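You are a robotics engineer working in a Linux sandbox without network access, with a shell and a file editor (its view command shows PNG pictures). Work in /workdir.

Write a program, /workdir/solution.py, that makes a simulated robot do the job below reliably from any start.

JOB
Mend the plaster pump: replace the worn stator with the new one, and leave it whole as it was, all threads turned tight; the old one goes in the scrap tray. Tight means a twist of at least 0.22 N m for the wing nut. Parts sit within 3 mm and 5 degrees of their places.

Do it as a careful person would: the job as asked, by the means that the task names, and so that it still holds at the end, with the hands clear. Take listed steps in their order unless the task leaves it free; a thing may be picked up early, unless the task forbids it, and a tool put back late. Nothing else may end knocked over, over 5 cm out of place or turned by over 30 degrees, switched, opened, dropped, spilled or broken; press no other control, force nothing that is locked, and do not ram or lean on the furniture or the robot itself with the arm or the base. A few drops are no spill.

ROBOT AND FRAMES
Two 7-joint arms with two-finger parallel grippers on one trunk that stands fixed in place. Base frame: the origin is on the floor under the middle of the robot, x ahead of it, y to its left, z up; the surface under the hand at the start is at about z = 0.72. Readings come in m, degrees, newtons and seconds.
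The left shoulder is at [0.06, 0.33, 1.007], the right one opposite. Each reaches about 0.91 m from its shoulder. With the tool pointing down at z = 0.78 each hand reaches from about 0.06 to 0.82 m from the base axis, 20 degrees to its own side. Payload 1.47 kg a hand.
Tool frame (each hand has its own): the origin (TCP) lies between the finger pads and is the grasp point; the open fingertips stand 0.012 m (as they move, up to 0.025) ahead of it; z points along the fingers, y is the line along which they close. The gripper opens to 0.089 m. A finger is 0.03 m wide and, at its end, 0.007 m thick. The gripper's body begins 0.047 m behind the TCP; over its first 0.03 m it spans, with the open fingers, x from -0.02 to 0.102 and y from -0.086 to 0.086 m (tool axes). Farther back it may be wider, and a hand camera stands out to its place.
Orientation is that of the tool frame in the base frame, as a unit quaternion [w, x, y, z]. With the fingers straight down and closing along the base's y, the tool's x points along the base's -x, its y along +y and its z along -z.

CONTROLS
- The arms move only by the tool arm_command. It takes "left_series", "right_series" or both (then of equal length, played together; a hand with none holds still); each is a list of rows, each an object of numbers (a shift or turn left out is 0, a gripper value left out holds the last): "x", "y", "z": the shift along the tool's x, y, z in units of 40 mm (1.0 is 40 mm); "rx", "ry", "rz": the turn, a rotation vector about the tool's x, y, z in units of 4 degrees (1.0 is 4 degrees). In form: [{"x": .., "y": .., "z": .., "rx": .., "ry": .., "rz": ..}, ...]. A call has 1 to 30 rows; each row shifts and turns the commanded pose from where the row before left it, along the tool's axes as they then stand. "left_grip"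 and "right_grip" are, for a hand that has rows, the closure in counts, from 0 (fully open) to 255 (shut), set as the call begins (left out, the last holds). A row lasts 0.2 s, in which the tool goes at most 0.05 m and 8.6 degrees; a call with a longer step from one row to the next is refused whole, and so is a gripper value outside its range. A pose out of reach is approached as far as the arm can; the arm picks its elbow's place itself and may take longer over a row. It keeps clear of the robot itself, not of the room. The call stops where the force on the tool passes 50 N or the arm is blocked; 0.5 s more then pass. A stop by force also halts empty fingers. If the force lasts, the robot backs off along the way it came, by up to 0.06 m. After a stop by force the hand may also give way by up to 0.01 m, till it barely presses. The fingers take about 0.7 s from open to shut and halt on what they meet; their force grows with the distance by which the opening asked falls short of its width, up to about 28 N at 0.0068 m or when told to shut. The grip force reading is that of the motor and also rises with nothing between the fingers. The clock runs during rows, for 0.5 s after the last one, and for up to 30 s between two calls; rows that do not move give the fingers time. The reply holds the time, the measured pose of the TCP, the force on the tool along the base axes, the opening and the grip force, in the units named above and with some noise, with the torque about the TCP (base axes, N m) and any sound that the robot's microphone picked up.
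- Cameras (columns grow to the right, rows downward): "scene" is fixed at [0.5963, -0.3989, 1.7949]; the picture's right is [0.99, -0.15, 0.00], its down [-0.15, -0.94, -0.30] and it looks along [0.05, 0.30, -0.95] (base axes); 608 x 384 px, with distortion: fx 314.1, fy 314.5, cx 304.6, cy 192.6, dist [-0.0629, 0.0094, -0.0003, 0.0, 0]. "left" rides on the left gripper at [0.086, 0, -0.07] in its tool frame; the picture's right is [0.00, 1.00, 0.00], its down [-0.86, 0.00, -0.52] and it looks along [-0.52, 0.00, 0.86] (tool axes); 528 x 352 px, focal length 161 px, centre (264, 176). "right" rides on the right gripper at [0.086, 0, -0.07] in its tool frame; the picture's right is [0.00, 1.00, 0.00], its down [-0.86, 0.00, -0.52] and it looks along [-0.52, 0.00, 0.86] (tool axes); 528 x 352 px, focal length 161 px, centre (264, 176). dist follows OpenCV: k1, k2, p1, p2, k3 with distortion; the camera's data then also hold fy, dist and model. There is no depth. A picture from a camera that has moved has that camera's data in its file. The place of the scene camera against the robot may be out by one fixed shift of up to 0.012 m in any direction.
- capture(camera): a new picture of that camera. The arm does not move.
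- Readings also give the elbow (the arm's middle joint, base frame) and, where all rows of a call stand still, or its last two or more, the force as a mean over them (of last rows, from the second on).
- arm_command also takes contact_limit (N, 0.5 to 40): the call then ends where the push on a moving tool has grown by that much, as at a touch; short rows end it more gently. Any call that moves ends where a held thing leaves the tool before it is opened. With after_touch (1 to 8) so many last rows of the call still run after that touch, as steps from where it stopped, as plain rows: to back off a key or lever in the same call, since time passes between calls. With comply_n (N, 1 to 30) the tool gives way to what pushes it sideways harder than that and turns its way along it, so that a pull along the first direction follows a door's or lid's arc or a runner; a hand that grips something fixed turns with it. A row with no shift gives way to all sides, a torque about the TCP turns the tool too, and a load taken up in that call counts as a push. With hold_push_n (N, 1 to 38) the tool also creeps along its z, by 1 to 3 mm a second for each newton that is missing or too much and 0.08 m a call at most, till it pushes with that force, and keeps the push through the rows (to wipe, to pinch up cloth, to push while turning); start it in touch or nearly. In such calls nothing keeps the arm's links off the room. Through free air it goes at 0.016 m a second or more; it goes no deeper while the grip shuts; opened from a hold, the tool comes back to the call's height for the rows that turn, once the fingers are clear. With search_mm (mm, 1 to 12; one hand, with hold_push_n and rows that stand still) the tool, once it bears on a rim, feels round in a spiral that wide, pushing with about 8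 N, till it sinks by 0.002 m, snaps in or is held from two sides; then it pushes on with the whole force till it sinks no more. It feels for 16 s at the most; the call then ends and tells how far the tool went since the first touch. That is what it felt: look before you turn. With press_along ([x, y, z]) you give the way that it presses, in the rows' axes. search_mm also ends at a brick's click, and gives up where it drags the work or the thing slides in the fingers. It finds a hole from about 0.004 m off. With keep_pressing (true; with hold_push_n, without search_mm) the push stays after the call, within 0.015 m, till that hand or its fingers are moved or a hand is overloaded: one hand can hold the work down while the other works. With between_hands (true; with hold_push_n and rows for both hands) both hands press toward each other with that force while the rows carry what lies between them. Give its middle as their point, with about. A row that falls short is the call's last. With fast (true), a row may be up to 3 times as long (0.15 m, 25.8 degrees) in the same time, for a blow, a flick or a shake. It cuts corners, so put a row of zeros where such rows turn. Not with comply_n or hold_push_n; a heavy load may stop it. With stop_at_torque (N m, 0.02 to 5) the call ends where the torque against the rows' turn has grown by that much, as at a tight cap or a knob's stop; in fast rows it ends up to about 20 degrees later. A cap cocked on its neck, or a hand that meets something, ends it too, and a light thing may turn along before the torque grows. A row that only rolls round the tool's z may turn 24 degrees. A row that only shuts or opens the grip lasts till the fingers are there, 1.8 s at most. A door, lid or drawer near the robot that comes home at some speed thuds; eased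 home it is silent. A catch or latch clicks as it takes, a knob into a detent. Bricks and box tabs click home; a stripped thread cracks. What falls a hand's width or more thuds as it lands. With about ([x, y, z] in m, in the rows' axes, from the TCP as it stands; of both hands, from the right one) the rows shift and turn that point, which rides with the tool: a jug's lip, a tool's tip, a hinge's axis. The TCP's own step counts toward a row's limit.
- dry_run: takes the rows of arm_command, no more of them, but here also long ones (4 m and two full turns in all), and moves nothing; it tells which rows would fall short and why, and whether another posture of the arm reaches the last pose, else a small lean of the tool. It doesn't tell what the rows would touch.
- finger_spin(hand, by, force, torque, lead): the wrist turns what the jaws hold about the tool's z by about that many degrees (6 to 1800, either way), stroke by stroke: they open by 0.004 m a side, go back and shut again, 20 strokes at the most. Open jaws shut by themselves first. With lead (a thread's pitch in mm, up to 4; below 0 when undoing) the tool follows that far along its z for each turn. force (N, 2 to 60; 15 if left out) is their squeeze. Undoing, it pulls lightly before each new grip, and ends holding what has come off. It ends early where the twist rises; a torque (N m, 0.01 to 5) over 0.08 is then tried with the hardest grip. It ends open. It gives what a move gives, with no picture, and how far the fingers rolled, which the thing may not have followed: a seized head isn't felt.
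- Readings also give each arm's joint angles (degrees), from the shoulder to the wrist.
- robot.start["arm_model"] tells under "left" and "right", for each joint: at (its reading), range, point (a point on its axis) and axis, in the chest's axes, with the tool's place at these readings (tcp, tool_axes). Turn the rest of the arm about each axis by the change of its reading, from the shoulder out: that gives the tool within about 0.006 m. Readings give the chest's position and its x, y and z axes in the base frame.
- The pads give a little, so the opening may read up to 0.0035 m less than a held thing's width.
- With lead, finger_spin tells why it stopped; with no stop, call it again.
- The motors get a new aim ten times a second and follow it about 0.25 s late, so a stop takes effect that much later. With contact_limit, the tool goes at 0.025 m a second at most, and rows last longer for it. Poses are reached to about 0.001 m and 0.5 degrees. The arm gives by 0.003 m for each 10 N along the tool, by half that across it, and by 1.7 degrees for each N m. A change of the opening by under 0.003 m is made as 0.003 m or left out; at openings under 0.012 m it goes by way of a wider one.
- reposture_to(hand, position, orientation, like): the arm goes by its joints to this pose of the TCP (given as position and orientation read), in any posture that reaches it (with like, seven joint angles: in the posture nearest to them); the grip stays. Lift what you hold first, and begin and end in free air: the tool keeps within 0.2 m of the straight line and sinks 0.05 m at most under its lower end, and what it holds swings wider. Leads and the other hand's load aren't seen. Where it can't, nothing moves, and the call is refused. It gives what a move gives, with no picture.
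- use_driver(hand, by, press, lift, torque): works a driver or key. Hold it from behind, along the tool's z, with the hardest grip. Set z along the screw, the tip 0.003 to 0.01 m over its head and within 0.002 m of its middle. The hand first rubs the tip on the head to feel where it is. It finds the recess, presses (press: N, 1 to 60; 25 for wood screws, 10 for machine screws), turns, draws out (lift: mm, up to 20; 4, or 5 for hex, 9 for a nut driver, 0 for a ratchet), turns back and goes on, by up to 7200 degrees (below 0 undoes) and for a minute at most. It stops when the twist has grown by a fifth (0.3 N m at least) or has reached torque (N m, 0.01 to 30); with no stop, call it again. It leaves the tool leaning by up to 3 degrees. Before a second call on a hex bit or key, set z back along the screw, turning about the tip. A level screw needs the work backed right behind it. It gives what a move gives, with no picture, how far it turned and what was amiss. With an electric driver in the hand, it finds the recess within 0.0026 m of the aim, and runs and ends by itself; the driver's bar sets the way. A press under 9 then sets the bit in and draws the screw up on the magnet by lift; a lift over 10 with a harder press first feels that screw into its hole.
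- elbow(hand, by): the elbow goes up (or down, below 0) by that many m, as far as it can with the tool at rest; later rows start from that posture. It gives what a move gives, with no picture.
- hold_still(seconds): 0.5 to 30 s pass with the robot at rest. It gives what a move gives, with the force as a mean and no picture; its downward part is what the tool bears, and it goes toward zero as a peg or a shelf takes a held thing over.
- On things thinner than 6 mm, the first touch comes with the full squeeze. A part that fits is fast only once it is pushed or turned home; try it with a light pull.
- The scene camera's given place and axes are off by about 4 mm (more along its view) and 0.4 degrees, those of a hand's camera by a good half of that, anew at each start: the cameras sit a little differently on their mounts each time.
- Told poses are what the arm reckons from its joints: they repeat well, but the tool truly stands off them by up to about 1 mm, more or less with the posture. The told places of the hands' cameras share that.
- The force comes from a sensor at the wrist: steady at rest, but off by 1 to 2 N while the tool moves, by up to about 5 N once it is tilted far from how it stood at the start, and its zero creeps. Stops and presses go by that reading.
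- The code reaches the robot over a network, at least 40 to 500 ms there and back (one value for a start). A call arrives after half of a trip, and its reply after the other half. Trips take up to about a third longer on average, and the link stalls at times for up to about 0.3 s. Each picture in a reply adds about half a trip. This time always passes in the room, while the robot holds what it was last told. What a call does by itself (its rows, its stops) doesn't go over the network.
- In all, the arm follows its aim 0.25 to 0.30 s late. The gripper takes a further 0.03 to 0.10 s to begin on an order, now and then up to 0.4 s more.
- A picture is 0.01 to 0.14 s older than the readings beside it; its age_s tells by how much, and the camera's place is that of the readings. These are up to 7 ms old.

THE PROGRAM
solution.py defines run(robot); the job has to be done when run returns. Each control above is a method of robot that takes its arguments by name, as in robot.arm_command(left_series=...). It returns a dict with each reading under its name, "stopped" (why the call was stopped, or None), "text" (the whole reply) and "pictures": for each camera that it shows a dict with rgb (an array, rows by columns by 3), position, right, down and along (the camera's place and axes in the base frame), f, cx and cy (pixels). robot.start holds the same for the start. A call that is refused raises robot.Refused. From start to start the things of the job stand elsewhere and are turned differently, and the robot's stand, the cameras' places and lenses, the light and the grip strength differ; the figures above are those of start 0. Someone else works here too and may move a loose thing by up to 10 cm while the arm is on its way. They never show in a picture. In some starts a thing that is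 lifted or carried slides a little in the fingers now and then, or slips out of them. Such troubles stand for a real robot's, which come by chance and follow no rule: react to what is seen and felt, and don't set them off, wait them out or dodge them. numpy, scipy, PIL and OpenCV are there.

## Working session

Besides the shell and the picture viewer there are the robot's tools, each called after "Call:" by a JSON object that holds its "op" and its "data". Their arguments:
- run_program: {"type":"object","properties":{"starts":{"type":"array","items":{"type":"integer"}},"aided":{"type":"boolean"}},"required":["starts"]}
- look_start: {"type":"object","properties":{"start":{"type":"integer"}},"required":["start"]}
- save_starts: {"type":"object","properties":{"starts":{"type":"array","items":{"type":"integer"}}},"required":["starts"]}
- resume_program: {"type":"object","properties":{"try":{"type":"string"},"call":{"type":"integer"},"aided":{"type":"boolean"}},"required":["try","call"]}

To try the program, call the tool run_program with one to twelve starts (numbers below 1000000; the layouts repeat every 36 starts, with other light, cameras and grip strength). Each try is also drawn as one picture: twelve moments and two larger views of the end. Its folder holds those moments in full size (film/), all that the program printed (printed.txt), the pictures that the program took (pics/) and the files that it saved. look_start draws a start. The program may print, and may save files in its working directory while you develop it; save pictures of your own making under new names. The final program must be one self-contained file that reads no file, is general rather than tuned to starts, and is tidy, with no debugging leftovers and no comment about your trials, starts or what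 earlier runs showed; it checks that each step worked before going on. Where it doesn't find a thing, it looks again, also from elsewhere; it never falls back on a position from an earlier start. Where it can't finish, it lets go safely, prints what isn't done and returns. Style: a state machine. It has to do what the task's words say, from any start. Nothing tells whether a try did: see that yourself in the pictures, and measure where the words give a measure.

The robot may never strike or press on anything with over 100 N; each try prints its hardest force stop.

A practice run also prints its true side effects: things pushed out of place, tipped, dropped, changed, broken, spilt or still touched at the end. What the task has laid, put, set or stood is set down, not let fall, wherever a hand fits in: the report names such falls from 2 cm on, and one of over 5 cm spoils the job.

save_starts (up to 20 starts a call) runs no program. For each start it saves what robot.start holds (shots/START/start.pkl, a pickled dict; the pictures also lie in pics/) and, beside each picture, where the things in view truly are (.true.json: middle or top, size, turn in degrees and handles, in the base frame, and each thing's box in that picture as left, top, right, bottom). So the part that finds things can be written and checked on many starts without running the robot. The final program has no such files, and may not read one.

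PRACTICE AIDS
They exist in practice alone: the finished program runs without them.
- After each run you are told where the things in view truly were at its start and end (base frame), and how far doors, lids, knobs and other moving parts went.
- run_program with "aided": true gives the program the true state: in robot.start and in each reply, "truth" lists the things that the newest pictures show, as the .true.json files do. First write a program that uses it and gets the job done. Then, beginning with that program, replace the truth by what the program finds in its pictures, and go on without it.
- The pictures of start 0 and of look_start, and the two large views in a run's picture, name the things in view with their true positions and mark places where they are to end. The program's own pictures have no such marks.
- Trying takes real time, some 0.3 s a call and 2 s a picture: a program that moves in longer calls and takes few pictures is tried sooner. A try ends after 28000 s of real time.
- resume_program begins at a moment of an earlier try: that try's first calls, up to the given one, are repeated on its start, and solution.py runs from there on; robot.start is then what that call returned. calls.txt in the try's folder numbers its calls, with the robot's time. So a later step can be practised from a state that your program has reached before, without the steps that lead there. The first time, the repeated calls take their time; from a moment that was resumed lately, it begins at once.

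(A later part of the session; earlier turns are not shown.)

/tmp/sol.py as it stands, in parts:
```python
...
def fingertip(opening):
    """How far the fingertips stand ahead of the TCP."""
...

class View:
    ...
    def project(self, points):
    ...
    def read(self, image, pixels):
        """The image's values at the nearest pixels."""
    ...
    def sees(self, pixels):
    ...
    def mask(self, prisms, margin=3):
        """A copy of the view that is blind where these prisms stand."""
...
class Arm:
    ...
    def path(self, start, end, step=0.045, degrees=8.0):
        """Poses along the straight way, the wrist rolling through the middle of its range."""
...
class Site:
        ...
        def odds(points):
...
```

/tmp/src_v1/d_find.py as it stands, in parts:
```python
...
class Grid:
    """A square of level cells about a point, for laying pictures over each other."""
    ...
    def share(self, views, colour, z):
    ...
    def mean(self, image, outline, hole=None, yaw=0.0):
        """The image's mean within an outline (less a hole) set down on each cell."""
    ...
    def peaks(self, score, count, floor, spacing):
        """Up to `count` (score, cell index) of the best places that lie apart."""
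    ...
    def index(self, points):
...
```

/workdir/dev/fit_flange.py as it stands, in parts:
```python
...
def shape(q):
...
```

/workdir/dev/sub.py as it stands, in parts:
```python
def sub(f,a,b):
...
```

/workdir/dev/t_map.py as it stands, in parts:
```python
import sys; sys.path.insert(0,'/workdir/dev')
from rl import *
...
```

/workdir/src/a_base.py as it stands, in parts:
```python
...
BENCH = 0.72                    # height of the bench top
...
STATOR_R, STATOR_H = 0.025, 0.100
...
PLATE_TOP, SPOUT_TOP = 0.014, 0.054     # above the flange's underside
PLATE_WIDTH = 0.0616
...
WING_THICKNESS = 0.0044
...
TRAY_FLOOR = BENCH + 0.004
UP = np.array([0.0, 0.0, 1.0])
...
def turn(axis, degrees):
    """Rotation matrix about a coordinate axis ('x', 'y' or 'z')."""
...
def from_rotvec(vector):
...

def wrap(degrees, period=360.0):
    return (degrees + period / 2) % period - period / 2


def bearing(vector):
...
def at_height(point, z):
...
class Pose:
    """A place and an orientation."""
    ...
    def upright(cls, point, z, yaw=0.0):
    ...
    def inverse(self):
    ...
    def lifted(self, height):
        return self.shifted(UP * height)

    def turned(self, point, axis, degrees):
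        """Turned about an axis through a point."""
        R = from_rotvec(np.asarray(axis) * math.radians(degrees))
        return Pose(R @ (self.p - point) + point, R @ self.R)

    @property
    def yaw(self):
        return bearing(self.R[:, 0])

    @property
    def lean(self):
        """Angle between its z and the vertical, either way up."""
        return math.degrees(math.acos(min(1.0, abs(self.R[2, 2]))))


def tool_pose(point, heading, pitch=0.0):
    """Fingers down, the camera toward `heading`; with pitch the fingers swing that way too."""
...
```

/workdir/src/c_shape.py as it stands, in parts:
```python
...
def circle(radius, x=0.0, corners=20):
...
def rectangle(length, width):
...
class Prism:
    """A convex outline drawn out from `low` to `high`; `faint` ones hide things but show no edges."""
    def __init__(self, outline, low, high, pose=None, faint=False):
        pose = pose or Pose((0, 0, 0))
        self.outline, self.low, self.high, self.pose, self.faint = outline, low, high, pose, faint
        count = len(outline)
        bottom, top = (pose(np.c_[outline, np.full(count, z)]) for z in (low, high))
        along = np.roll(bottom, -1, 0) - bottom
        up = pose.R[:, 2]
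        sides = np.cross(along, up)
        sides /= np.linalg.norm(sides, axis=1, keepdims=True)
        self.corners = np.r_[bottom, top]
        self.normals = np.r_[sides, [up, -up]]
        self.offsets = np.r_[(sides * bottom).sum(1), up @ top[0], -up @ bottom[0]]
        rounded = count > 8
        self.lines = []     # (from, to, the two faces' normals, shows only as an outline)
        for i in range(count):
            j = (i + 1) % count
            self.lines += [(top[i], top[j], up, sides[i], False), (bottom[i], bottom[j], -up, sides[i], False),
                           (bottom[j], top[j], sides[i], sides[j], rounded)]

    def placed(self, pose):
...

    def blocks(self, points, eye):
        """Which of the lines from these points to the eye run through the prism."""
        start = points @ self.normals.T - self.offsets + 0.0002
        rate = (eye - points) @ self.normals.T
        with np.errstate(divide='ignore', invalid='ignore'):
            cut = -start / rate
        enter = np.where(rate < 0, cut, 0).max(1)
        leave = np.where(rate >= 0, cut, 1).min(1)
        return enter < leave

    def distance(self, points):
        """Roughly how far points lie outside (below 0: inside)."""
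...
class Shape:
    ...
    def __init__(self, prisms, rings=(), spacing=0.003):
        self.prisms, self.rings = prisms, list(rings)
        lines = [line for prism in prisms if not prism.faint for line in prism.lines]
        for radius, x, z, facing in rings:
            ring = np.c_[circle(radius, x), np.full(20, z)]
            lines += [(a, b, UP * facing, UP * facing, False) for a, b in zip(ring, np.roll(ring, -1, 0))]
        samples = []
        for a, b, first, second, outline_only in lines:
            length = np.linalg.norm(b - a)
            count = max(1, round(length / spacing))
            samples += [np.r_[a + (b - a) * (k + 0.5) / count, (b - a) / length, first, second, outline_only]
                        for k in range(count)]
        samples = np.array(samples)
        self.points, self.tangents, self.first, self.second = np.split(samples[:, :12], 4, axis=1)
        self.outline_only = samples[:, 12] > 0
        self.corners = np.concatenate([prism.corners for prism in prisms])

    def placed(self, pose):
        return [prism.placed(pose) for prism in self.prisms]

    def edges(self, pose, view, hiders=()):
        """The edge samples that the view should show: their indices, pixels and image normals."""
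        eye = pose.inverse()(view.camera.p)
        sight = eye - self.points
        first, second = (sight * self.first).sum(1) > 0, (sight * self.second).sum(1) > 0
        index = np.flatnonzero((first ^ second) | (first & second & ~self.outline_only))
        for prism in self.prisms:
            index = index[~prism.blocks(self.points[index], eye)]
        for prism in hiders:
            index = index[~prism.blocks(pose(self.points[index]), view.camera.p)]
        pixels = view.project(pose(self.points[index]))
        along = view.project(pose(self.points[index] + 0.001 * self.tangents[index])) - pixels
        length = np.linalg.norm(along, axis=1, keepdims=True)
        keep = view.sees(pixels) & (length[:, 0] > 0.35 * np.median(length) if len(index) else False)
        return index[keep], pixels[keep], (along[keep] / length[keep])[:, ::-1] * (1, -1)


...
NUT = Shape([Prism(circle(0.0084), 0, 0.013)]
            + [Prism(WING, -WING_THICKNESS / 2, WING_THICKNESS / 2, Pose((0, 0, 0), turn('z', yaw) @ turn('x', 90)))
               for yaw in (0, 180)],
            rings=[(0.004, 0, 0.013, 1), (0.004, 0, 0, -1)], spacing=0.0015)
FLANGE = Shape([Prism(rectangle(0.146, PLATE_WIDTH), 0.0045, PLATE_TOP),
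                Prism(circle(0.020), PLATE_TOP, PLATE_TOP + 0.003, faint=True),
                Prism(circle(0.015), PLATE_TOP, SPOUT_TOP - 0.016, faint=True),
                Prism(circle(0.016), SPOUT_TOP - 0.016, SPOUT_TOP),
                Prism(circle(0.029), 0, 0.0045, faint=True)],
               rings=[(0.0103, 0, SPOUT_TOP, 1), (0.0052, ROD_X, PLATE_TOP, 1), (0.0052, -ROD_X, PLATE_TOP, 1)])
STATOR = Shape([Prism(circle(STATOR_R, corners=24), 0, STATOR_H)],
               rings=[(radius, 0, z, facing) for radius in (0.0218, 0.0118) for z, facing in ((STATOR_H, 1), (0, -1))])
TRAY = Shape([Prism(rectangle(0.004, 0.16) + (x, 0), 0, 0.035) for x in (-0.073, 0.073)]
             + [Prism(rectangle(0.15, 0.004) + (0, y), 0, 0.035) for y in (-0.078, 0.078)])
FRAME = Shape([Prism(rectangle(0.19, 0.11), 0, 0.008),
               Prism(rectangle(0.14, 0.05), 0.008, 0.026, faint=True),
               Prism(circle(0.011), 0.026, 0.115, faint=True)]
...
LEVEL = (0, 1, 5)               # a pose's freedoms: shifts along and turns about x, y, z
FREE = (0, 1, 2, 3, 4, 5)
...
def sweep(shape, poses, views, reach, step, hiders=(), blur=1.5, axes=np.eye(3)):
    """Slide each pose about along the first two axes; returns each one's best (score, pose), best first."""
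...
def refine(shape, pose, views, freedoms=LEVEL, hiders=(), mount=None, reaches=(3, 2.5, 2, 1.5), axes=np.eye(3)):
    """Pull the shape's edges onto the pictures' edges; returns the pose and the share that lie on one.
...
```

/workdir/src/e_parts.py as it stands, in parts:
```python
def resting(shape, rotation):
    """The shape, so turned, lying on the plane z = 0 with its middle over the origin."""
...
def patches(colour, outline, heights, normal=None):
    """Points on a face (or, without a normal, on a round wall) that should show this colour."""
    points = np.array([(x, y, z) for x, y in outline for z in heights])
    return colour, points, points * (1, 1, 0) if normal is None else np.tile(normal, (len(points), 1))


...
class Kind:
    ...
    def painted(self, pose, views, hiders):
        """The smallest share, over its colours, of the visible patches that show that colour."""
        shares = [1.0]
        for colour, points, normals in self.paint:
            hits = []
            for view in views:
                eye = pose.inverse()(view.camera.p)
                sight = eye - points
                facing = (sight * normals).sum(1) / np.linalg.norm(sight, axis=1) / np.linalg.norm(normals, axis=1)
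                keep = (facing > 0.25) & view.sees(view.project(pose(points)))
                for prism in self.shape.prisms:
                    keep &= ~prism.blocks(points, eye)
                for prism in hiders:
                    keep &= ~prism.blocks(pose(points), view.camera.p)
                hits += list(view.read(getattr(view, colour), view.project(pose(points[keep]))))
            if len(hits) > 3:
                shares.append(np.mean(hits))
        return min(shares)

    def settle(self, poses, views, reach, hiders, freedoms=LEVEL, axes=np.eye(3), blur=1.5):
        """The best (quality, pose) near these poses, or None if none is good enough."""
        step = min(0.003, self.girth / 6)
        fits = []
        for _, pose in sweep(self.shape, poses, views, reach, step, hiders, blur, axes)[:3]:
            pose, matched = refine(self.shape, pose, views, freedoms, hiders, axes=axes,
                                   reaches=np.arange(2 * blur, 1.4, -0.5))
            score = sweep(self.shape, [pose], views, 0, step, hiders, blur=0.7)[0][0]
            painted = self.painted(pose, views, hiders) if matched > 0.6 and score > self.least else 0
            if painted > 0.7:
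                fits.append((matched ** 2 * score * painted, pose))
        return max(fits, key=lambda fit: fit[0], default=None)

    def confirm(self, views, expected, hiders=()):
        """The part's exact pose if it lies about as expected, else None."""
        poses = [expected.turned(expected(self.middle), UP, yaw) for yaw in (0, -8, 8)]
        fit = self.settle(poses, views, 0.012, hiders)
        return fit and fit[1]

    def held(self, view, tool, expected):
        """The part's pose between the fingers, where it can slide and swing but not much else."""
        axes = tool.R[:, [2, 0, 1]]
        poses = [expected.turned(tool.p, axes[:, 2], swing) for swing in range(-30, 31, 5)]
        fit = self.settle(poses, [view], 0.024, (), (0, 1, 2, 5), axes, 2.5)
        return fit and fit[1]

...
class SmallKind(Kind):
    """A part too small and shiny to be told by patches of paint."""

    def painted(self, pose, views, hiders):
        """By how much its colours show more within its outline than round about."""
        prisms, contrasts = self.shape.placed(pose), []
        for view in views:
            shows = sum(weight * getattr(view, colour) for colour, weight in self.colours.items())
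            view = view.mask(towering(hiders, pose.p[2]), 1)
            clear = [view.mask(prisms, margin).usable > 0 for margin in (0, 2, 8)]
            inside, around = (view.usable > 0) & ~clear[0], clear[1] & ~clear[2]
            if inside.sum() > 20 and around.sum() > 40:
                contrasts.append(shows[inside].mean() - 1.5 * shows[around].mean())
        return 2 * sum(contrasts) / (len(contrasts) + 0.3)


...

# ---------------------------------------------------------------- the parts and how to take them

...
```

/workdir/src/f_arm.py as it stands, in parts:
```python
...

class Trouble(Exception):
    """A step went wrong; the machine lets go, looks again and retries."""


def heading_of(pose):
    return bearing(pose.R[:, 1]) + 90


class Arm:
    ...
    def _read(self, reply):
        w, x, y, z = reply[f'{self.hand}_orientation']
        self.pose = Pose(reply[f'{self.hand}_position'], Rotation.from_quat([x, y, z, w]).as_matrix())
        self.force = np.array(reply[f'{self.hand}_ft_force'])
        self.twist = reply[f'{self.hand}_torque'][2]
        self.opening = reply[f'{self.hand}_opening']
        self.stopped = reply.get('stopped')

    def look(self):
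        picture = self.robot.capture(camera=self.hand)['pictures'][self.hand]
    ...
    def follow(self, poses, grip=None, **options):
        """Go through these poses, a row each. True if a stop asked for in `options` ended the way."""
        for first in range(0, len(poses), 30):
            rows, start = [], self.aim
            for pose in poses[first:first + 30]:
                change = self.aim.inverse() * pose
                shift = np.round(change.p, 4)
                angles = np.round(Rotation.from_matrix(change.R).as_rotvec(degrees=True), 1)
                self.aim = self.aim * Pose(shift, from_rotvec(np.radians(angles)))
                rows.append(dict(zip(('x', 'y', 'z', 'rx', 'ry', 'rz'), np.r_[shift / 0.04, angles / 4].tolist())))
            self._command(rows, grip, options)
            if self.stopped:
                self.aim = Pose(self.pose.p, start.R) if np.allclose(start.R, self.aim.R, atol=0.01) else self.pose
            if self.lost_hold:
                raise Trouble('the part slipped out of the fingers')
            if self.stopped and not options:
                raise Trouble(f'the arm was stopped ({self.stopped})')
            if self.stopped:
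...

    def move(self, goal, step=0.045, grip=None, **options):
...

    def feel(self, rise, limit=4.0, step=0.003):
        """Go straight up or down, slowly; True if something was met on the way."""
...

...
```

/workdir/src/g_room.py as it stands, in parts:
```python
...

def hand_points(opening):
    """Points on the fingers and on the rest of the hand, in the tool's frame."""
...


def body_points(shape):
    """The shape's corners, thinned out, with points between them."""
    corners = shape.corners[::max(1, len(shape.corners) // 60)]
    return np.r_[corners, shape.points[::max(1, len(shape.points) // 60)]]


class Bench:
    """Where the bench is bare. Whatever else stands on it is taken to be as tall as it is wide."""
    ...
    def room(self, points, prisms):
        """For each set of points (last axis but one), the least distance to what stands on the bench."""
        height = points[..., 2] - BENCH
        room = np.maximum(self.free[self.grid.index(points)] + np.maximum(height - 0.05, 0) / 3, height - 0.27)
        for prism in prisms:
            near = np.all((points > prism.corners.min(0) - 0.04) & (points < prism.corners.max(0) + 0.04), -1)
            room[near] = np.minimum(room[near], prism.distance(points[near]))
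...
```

View /tmp/a.png

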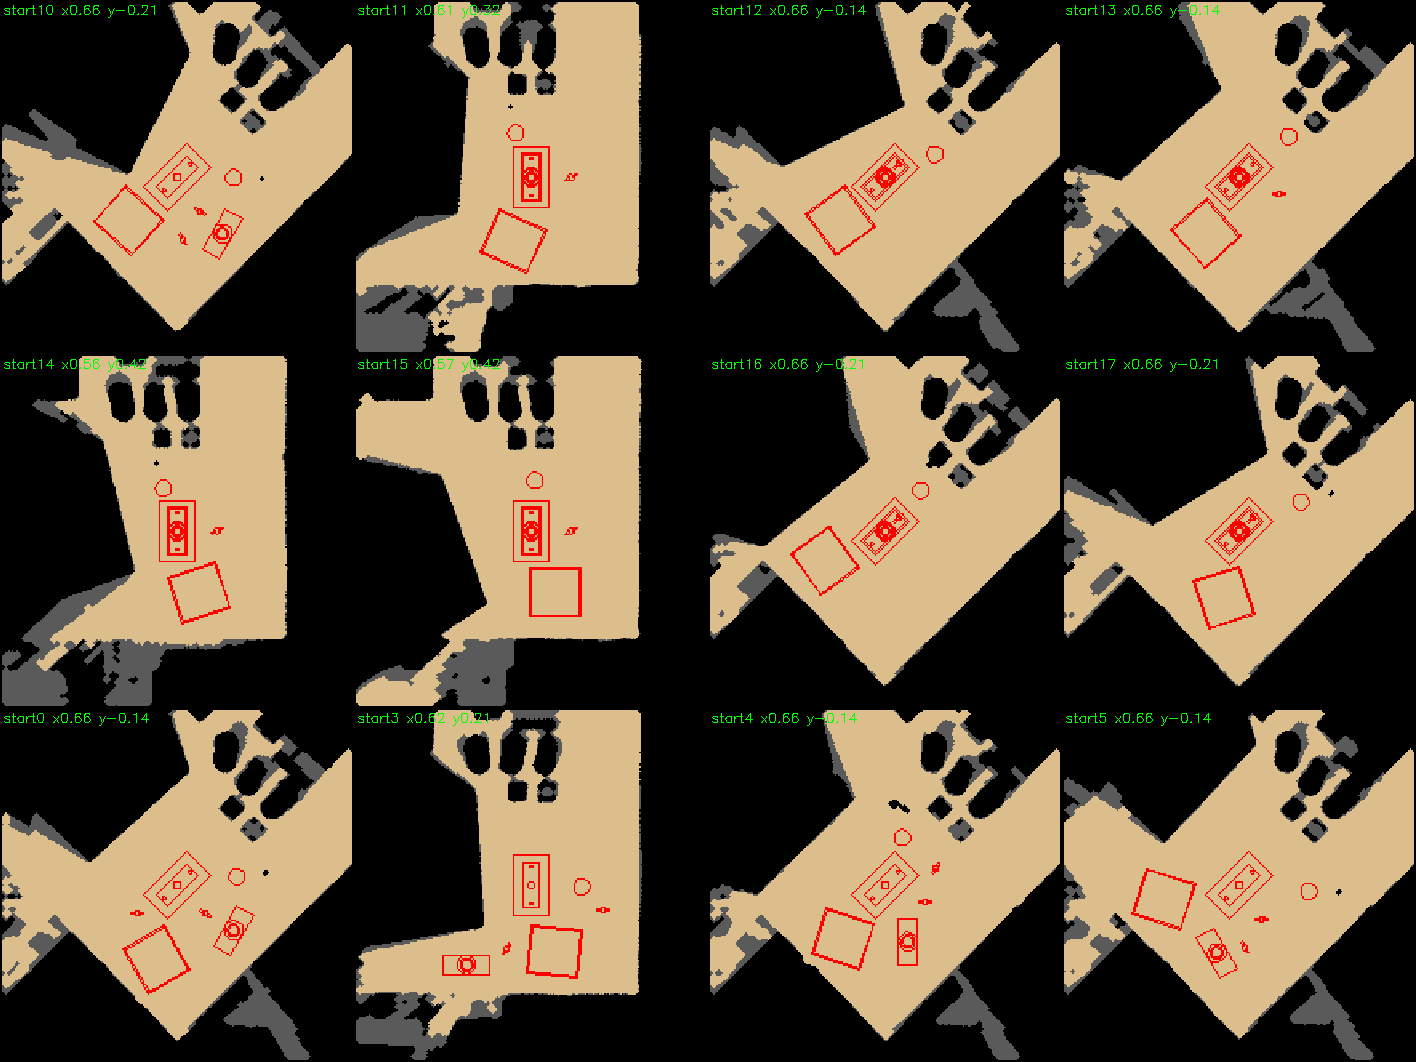

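```bash
cd /workdir; cp -r src /tmp/src_v2; cp -r src dev/src_v2; cat dev/sub.py
python3 - <<'E'
import sys; sys.path.insert(0,'/workdir/dev')
from sub import sub
sub('src/a_base.py','''def wrap(degrees''','''def levelling(direction):
    """The least turn that brings a direction to the vertical."""
    axis = np.cross(direction, UP) + (1e-9, 0, 0)
    return from_rotvec(axis / np.linalg.norm(axis) * math.acos(np.clip(direction[2], -1, 1)))


def wrap(degrees''')
sub('src/c_shape.py','''for y in (-0.078, 0.078)])
''','''for y in (-0.078, 0.078)]
             + [Prism(rectangle(0.15, 0.16), 0, TRAY_FLOOR - BENCH, faint=True)])
''')
sub('src/c_shape.py','''        self.corners = np.concatenate([prism.corners for prism in prisms])
''','''        self.corners = np.concatenate([prism.corners for prism in prisms])
        self.hull = np.r_[self.corners, self.points[::max(1, len(self.points) // 100)]]
''')
s=open('src/d_find.py').read()
e=open('src/e_parts.py').read()
i=e.index('# ---------------------------------------------------------------- the parts and how')
open('src/d_find.py','w').write(s+e[:i])
open('src/e_parts.py','w').write(e[i:])
E
tail -c 600 src/d_find.py; grep -n "def resting" -B8 src/d_find.py
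```

```text
def sub(f,a,b):
    f='/workdir/src/'+f
    s=open(f).read(); assert s.count(a)==1,(f,a,s.count(a)); open(f,'w').write(s.replace(a,b))
, reach + 0.12)
    red, seen = grid.layers(views, 'red', BENCH + 0.025)
    votes = ((2.0 * red - seen).sum(0) / (seen.sum(0) + 0.2)).astype(np.float32)
    outline, yaws = rectangle(0.15, 0.16), np.arange(0, 180, 6)
    inside = np.array([grid.mean(votes, outline, yaw=yaw) for yaw in yaws])
    scores = inside - 0.7 * np.array([grid.mean(votes, outline * 1.3, outline, yaw) for yaw in yaws])
    scores[inside < 0.3] = 0
    for _, index in grid.peaks(scores.max(0), 1, 0.5, 0.1):
        return Pose.upright(grid.xy[index], BENCH, yaws[scores[:, index[0], index[1]].argmax()])
    return None

Traceback (most recent call last):
  File "<stdin>", line 3, in <module>
  File "/workdir/dev/sub.py", line 3, in sub
    s=open(f).read(); assert s.count(a)==1,(f,a,s.count(a)); open(f,'w').write(s.replace(a,b))
      ~~~~^^^
FileNotFoundError: [Errno 2] No such file or directory: '/workdir/src/src/a_base.py'
```

```bash
cd /workdir; git mv 2>/dev/null; mv src/f_arm.py src/e_arm.py; mv src/g_room.py src/f_room.py; rm src/e_parts.py
python3 - <<'E'
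import sys; sys.path.insert(0,'/workdir/dev')
from sub import sub
sub('a_base.py','''def wrap(degrees''','''def levelling(direction):
    """The least turn that brings a direction to the vertical."""
    axis = np.cross(direction, UP) + (1e-9, 0, 0)
    return from_rotvec(axis / np.linalg.norm(axis) * math.acos(np.clip(direction[2], -1, 1)))


def wrap(degrees''')
sub('c_shape.py','''for y in (-0.078, 0.078)])
''','''for y in (-0.078, 0.078)]
             + [Prism(rectangle(0.15, 0.16), 0, TRAY_FLOOR - BENCH, faint=True)])
''')
sub('c_shape.py','''        self.corners = np.concatenate([prism.corners for prism in prisms])
''','''        self.corners = np.concatenate([prism.corners for prism in prisms])
        self.middle = (self.corners.max(0) + self.corners.min(0)) / 2
        self.body = np.concatenate([points[::max(1, len(points) // 60)] for points in (self.corners, self.points)])
''')
sub('c_shape.py','''    def edges(self, pose, view''','''    def resting(self, rotation):
        """Its pose, so turned, on the plane z = 0 with its middle over the origin."""
        return Pose(-at_height(rotation @ self.middle, (self.corners @ rotation[2]).min()), rotation)

    def lowest(self, pose):
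        return pose(self.corners)[:, 2].min()

    def edges(self, pose, view''')
sub('c_shape.py','''        self.corners = np.r_[bottom, top]
''','''        self.corners = np.r_[bottom, top]
        self.top = self.corners[:, 2].max()
''')
sub('c_shape.py','''    def blocks(self, points, eye):''','''    @property
    def is_ledge(self):
        """Whether something could come to rest on top of it."""
        return self.pose.lean < 1 and np.ptp(self.outline, axis=0).min() > 0.031

    def covers(self, points):
        """Which of these level places (x, y) lie on its top."""
        return self.distance(np.insert(points, 2, self.top, axis=-1)) < 0.004

    def blocks(self, points, eye):''')
sub('e_arm.py','''        self.stopped = reply.get('stopped')
''','''        self.stopped = reply.get('stopped')
        self.fell_short = 'out of reach' in reply.get('text', '')
''')
sub('e_arm.py','''            if self.lost_hold:
                raise Trouble('the part slipped out of the fingers')
''','''            if self.fell_short:
                self.aim = self.pose
            if self.lost_hold:
                raise Trouble('the part slipped out of the fingers')
            if self.fell_short and np.linalg.norm(self.pose.p - pose.p) > 0.01:
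                raise Trouble('the arm does not get there')
''')
sub('e_arm.py','''class Trouble(Exception):
    """A step went wrong; the machine lets go, looks again and retries."""
''','''class Trouble(Exception):
    """A step went wrong; the machine frees the hand, looks again and retries."""


class Impasse(Trouble):
    """Retrying would not help."""
''')
sub('e_arm.py','''    def feel(self, rise''','''    def back_off(self, distance):
        self.move(self.aim * Pose((0, 0, -distance)), 0.02)

    def feel(self, rise''')
sub('f_room.py','''def body_points(shape):
    """The shape's corners, thinned out, with points between them."""
    corners = shape.corners[::max(1, len(shape.corners) // 60)]
    return np.r_[corners, shape.points[::max(1, len(shape.points) // 60)]]


''','')
sub('f_room.py','''def hand_points(opening):''','''@functools.lru_cache
def hand_points(opening):''')
sub('f_room.py','''        """For each set of points (last axis but one), the least distance to what stands on the bench."""''','''        """For each set of points (last axis but one), the least distance to what stands on the bench.

        Where the bench is not bare there may be just its edge, so that counts less than a known thing."""''')
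sub('f_room.py','''        for prism in prisms:
            near =''','''        room = np.maximum(room, room / 10)
        for prism in prisms:
            near =''')
E
cat >> src/d_find.py <<'E'

def patches(colour, outline, heights, normal=None):
    """Points on a face (or, without a normal, on a round wall) that should show this colour."""
    points = np.array([(x, y, z) for x, y in outline for z in heights])
    return colour, points, points * (1, 1, 0) if normal is None else np.tile(normal, (len(points), 1))


def towering(prisms, level):
    return [prism for prism in prisms if prism.top > level + 0.012]


def tilts(axis, *angles, period=360):
    """Ways to lie: each a turn from upright, and the yaw after which it looks the same again."""
    return [(turn(axis, angle), period) for angle in angles]


class Kind:
    """What a loose part looks like, the ways it rests on a level, and ways it may lean on other things."""

    def __init__(self, shape, colours, girth, paint, least, rests, leans=()):
        self.shape, self.colours, self.girth, self.paint, self.least = shape, colours, girth, paint, least
        self.rests, self.leans = list(rests), list(leans)

    def painted(self, pose, views, hiders):
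        """The smallest share, over its colours, of the visible patches that show that colour."""
        shares = [1.0]
        for colour, points, normals in self.paint:
            hits = []
            for view in views:
                eye = pose.inverse()(view.camera.p)
                sight = eye - points
                facing = (sight * normals).sum(1) / np.linalg.norm(sight, axis=1) / np.linalg.norm(normals, axis=1)
                keep = (facing > 0.25) & view.sees(view.project(pose(points)))
                for prism in self.shape.prisms:
                    keep &= ~prism.blocks(points, eye)
                for prism in hiders:
                    keep &= ~prism.blocks(pose(points), view.camera.p)
                hits += list(view.read(getattr(view, colour), view.project(pose(points[keep]))))
            if len(hits) > 3:
                shares.append(np.mean(hits))
        return min(shares)

    def settle(self, poses, views, reach, hiders, freedoms=LEVEL, axes=np.eye(3), blur=1.5):
        """The best (quality, pose) near these poses, or None if none is good enough."""
        step = min(0.003, self.girth / 6)
        fits = []
        for _, pose in sweep(self.shape, poses, views, reach, step, hiders, blur, axes)[:3]:
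            pose, matched = refine(self.shape, pose, views, freedoms, hiders, axes=axes,
                                   reaches=np.arange(2 * blur, 1.4, -0.5))
            score = sweep(self.shape, [pose], views, 0, step, hiders, blur=0.7)[0][0]
            painted = self.painted(pose, views, hiders) if matched > 0.6 and score > self.least else 0
            if painted > 0.7:
                fits.append((matched ** 2 * score * painted, pose))
        return max(fits, key=lambda fit: fit[0], default=None)

    def confirm(self, views, expected, hiders=()):
        """The part's exact pose if it lies about as expected, else None."""
        poses = [expected.turned(expected(self.shape.middle), UP, yaw) for yaw in (0, -8, 8)]
        fit = self.settle(poses, views, 0.012, hiders)
        return fit and fit[1]

    def held(self, view, tool, expected):
        """The part's pose between the fingers, where it can slide and swing but not much else."""
        axes = tool.R[:, [2, 0, 1]]
        poses = [expected.turned(tool.p, axes[:, 2], swing) for swing in range(-30, 31, 5)]
        fit = self.settle(poses, [view], 0.024, (), (0, 1, 2, 5), axes, 2.5)
        return fit and fit[1]

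    def spots(self, views, near, reach, level, hiders, odds=lambda points: 1.0):
        """(Evidence, place) where the part's colours show on a level, weighed by the odds of its lying there."""
        grid = Grid(near, reach, min(0.004, self.girth / 4))
        height = level + min(self.shape.middle[2], 0.03)
        views = [view.mask(towering(hiders, level), 1) for view in views]
        shows = sum(weight * grid.share(views, colour, height) for colour, weight in self.colours.items())
        evidence = (grid.mean(shows, circle(self.girth))
                    - 0.7 * grid.mean(shows, circle(4.5 * self.girth), circle(3 * self.girth))) * odds(grid.xy)
        return [(weight, at_height(grid.xy[index], level))
                for weight, index in grid.peaks(evidence, 6, 0.05, 2.5 * self.girth)]

    def fits(self, views, spot, ways, hiders):
        """(Quality, pose) for each of the ways of lying that fits the pictures at a spot and leaves other things room."""
        fits = [self.settle([Pose.upright(spot, spot[2], yaw) * self.shape.resting(rotation)
                             for yaw in np.arange(0, period, 12)], views, 1.3 * self.girth, hiders, FREE)
                for rotation, period in ways]
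        return [fit for fit in fits if fit and self.shape.lowest(fit[1]) > BENCH - 0.005
                and all(prism.distance(fit[1](self.shape.corners)).min() > -0.004 for prism in hiders)]

    def bedded(self, pose):
        """The pose, put exactly into one of the part's rests if it is near one."""
        middle = pose(self.shape.middle)
        for rotation, _ in self.rests:
            up = pose.R @ rotation[2]
            if up[2] > math.cos(math.radians(7)):
                R = levelling(up) @ pose.R
                pose = Pose(middle - R @ self.shape.middle, R)
                gap = self.shape.lowest(pose) - BENCH
                return pose.lifted(-gap) if gap < 0.003 else pose
        return pose


class SmallKind(Kind):
    """A part too small and shiny to be told by patches of paint."""

    def painted(self, pose, views, hiders):
        """By how much its colours show more within its outline than round about."""
        prisms, contrasts = self.shape.placed(pose), []
        for view in views:
            shows = sum(weight * getattr(view, colour) for colour, weight in self.colours.items())
            view = view.mask(towering(hiders, pose.p[2]), 1)
            clear = [view.mask(prisms, margin).usable > 0 for margin in (0, 2, 8)]
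            inside, around = (view.usable > 0) & ~clear[0], clear[1] & ~clear[2]
            if inside.sum() > 20 and around.sum() > 40:
                contrasts.append(shows[inside].mean() - 1.5 * shows[around].mean())
        return 2 * sum(contrasts) / (len(contrasts) + 0.3)


STATOR_WAYS = tilts('y', 0, period=1) + tilts('y', 90, period=180), tilts('y', 20, 40, 58, 74)
STATOR_ENDS = [patches('dull', circle(0.016, corners=8), [STATOR_H], UP),
               patches('dull', circle(0.016, corners=8), [0], -UP)]
NEW_STATOR = Kind(STATOR, {'orange': 1.0, 'black': 0.4}, 0.022,
                  STATOR_ENDS + [patches('orange', circle(STATOR_R, corners=12), (0.02, 0.05, 0.08))],
                  0.5, *STATOR_WAYS)
WORN_STATOR = Kind(STATOR, {'grey': 1.0, 'black': 1.0}, 0.022, STATOR_ENDS, 0.4, *STATOR_WAYS)
PLATE_FACE = np.r_[rectangle(0.13, 0.045), rectangle(0.07, 0.045)]
OUTLET_FLANGE = Kind(FLANGE, {'grey': 1.0}, 0.028,
                     [patches('grey', PLATE_FACE, [PLATE_TOP], UP), patches('dull', PLATE_FACE, [0.0045], -UP)], 0.42,
                     tilts('x', 0, 180, period=180) + tilts('x', 111), tilts('x', 20, 130) + tilts('y', 15, 35, 150))
WING_NUT = SmallKind(NUT, {'brass': 1.0, 'speck': 0.3}, 0.009, [], 0.18,
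                     tilts('x', 0, 180, period=180) + tilts('x', 90), tilts('x', 45, 125))


E
cat > src/g_parts.py <<'E'
# ---------------------------------------------------------------- the parts and how to take them

Handle = namedtuple('Handle', 'point across width depth')   # across: None for a round one; depth: of the fingertips
Stance = namedtuple('Stance', 'up leeway worth')            # let go within `leeway` degrees, the part falls into it
Grasp = namedtuple('Grasp', 'tool width worth')
READY, UPRIGHT, HALFWAY = 0.04, 0.03, 0.01      # what a grasp is worth: to fit the part, to right it, or to begin to
LEANS = np.array([(turn('y', pitch) @ turn('x', aside)).T @ -UP     # the vertical as the leaning tool sees it
                  for pitch in range(-45, 66, 5) for aside in range(-40, 41, 10)])


class Part:
    """A loose part: where it is, and how it is or can be held."""

    handles = stances = ()

    def __init__(self, name, kind, seat, place='pump'):
        self.name, self.kind, self.shape, self.seat = name, kind, kind.shape, seat
        self.place = place          # 'pump', 'bench', 'tray', 'hand' or 'astray'
        self.pose = seat            # where it is, or was last
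        self.in_hand = None         # its pose in the tool's frame
        self.not_at = []            # where it was reached for in vain

    @property
    def middle(self):
        return self.pose(self.shape.middle)

    @property
    def stands(self):
        return self.pose.R[2, 2] > 0.999

    def ready(self, in_hand, width):
        """Whether it can go onto the pump when held like this."""
        raise NotImplementedError

    def hold(self, tool):
        self.in_hand, self.place, self.not_at = tool.inverse() * self.pose, 'hand', []

    def stance(self, in_hand, width):
        """The best way to set it down when held like this: its worth, and the part's direction that is then up."""
        aims = np.array([in_hand.R @ stance.up for stance in self.stances])
        ups = np.r_[aims, LEANS]
        floor = (in_hand(self.shape.corners) @ ups.T).min(0)
        clear = ups[:, 2] < -0.38
        for opening in (width, released(width)):
            for points, margin in zip(hand_points(opening), (0.0005, 0.008)):
                clear &= (points @ ups.T).min(0) > floor + margin
        off = np.degrees(np.arccos(np.clip(ups @ aims.T, -1, 1)))
        leeway, worth = np.array([stance[1:] for stance in self.stances]).T
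        worths = np.where(clear[:, None] & (off <= leeway), worth, 0)
        costs = 0.0002 * off + 0.004 * (abs(ups[:, 1]) + ups[:, 2] / 2)[:, None] + ~clear[:, None]
        best = np.unravel_index(np.argmax(worths - costs), worths.shape)
        return worths[best], ups[best[0]] @ in_hand.R

    def grasps(self, pose):
        """All ways to close the fingers on its handles without meeting the floor or the rest of it."""
        floor, grasps = max(BENCH, self.shape.lowest(pose)), []
        for handle in self.handles:
            point, tip = pose(handle.point), fingertip(handle.width)
            tips = np.c_[rectangle(0.03, handle.width), np.full(4, tip)]
            for across in self.closing_lines(pose, handle):
                level = tool_pose(point, bearing(across) + 90) * Pose((0, 0, 0), from_rotvec((-math.asin(across[2]), 0, 0)))
                for pitch in (0, 15, -15, 30, -30, 45, 55):
                    tool = level * Pose((0, 0, 0), turn('y', pitch)) * Pose((0, 0, handle.depth - tip))
                    if tool(tips)[:, 2].min() < floor + 0.0015:
                        tool = tool * Pose((0.009 * np.sign(pitch), 0, 0))
                        tool = tool.lifted(max(0.0, floor + 0.0015 - tool(tips)[:, 2].min()))
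                    in_hand = tool.inverse() * pose
                    x, y, z = in_hand(self.shape.body).T
                    in_the_way = (abs(x) < 0.016) & (abs(y) > handle.width / 2 + 0.002) & (z < tip) | (z < -0.042)
                    if in_hand(handle.point)[2] < tip - 0.002 and not in_the_way.any():
                        worth = READY if self.ready(in_hand, handle.width) else self.stance(in_hand, handle.width)[0]
                        grasps.append(Grasp(tool, handle.width, worth))
        return grasps

    @staticmethod
    def closing_lines(pose, handle):
        """The directions, level or nearly, along which the fingers can close on a handle."""
        if handle.across:
            lines = [pose.R @ handle.across * sign for sign in (1, -1)]
        else:
            axis = pose.R[:, 2]
            level = turn('z', bearing(axis) + 90)[:, 0]
            lines = [from_rotvec(axis * angle) @ level for angle in np.radians(np.arange(0, 360, 15))]
        return [line for line in lines if abs(line[2]) < 0.5]


class Nut(Part):
    GRIP = 0.038                    # TCP over the underside, with the fingertips just above the hub
    handles = (Handle((0, 0, 0.018), (0, 1, 0), WING_THICKNESS, 0.0046), Handle((0, 0, 0.0065), (0, 1, 0), 0.0168, 0.005),
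               Handle((0, 0, 0.0155), (1, 0, 0), 0.039, 0.005), Handle((0, 0, 0.0113), (0, 0, 1), 0.0226, 0.005))
    stances = (Stance(UP, 28, UPRIGHT), Stance((0, 1, 0), 45, HALFWAY), Stance((0, -1, 0), 45, HALFWAY))

    def __init__(self, seat):
        super().__init__('wing nut', WING_NUT, seat)
        self.turned = 0.0           # degrees up from its seat
        self.tight = False

    def ready(self, in_hand, width):
        return width < 2 * WING_THICKNESS and in_hand.R[2, 2] < -0.998


class Flange(Part):
    handles = (Handle((0, 0, 0.009), (0, 1, 0), PLATE_WIDTH, 0.0064), Handle((0, 0, 0.044), None, 0.032, 0.012))
    stances = (Stance(UP, 35, UPRIGHT), Stance(turn('x', 111)[2], 42, HALFWAY), Stance(turn('x', -111)[2], 42, HALFWAY))

    def ready(self, in_hand, width):
        return width > 0.05 and in_hand.R[2, 2] < -0.85


class Stator(Part):
    """It is the same either way up."""

    handles = tuple(Handle((0, 0, z), None, 2 * STATOR_R, 0.0226) for z in (0.015, 0.022, 0.05, 0.078, 0.085))
    stances = tuple([Stance(UP * sign, 1, UPRIGHT) for sign in (1, -1)]
                    + [Stance((x, y, 0), 12, HALFWAY) for x, y in circle(1, corners=36)])

    @property
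    def stands(self):
        return self.pose.lean < 2

    def ready(self, in_hand, width):
        return in_hand.lean < 35 and abs(in_hand.inverse().p[2] - STATOR_H / 2) > 0.033

    def hold(self, tool):
        if self.pose.R[:, 2] @ tool.R[:, 2] > 0:
            self.pose = self.pose * Pose(UP * STATOR_H, turn('x', 180))
        super().hold(tool)


E
```

```text
(no output)
```

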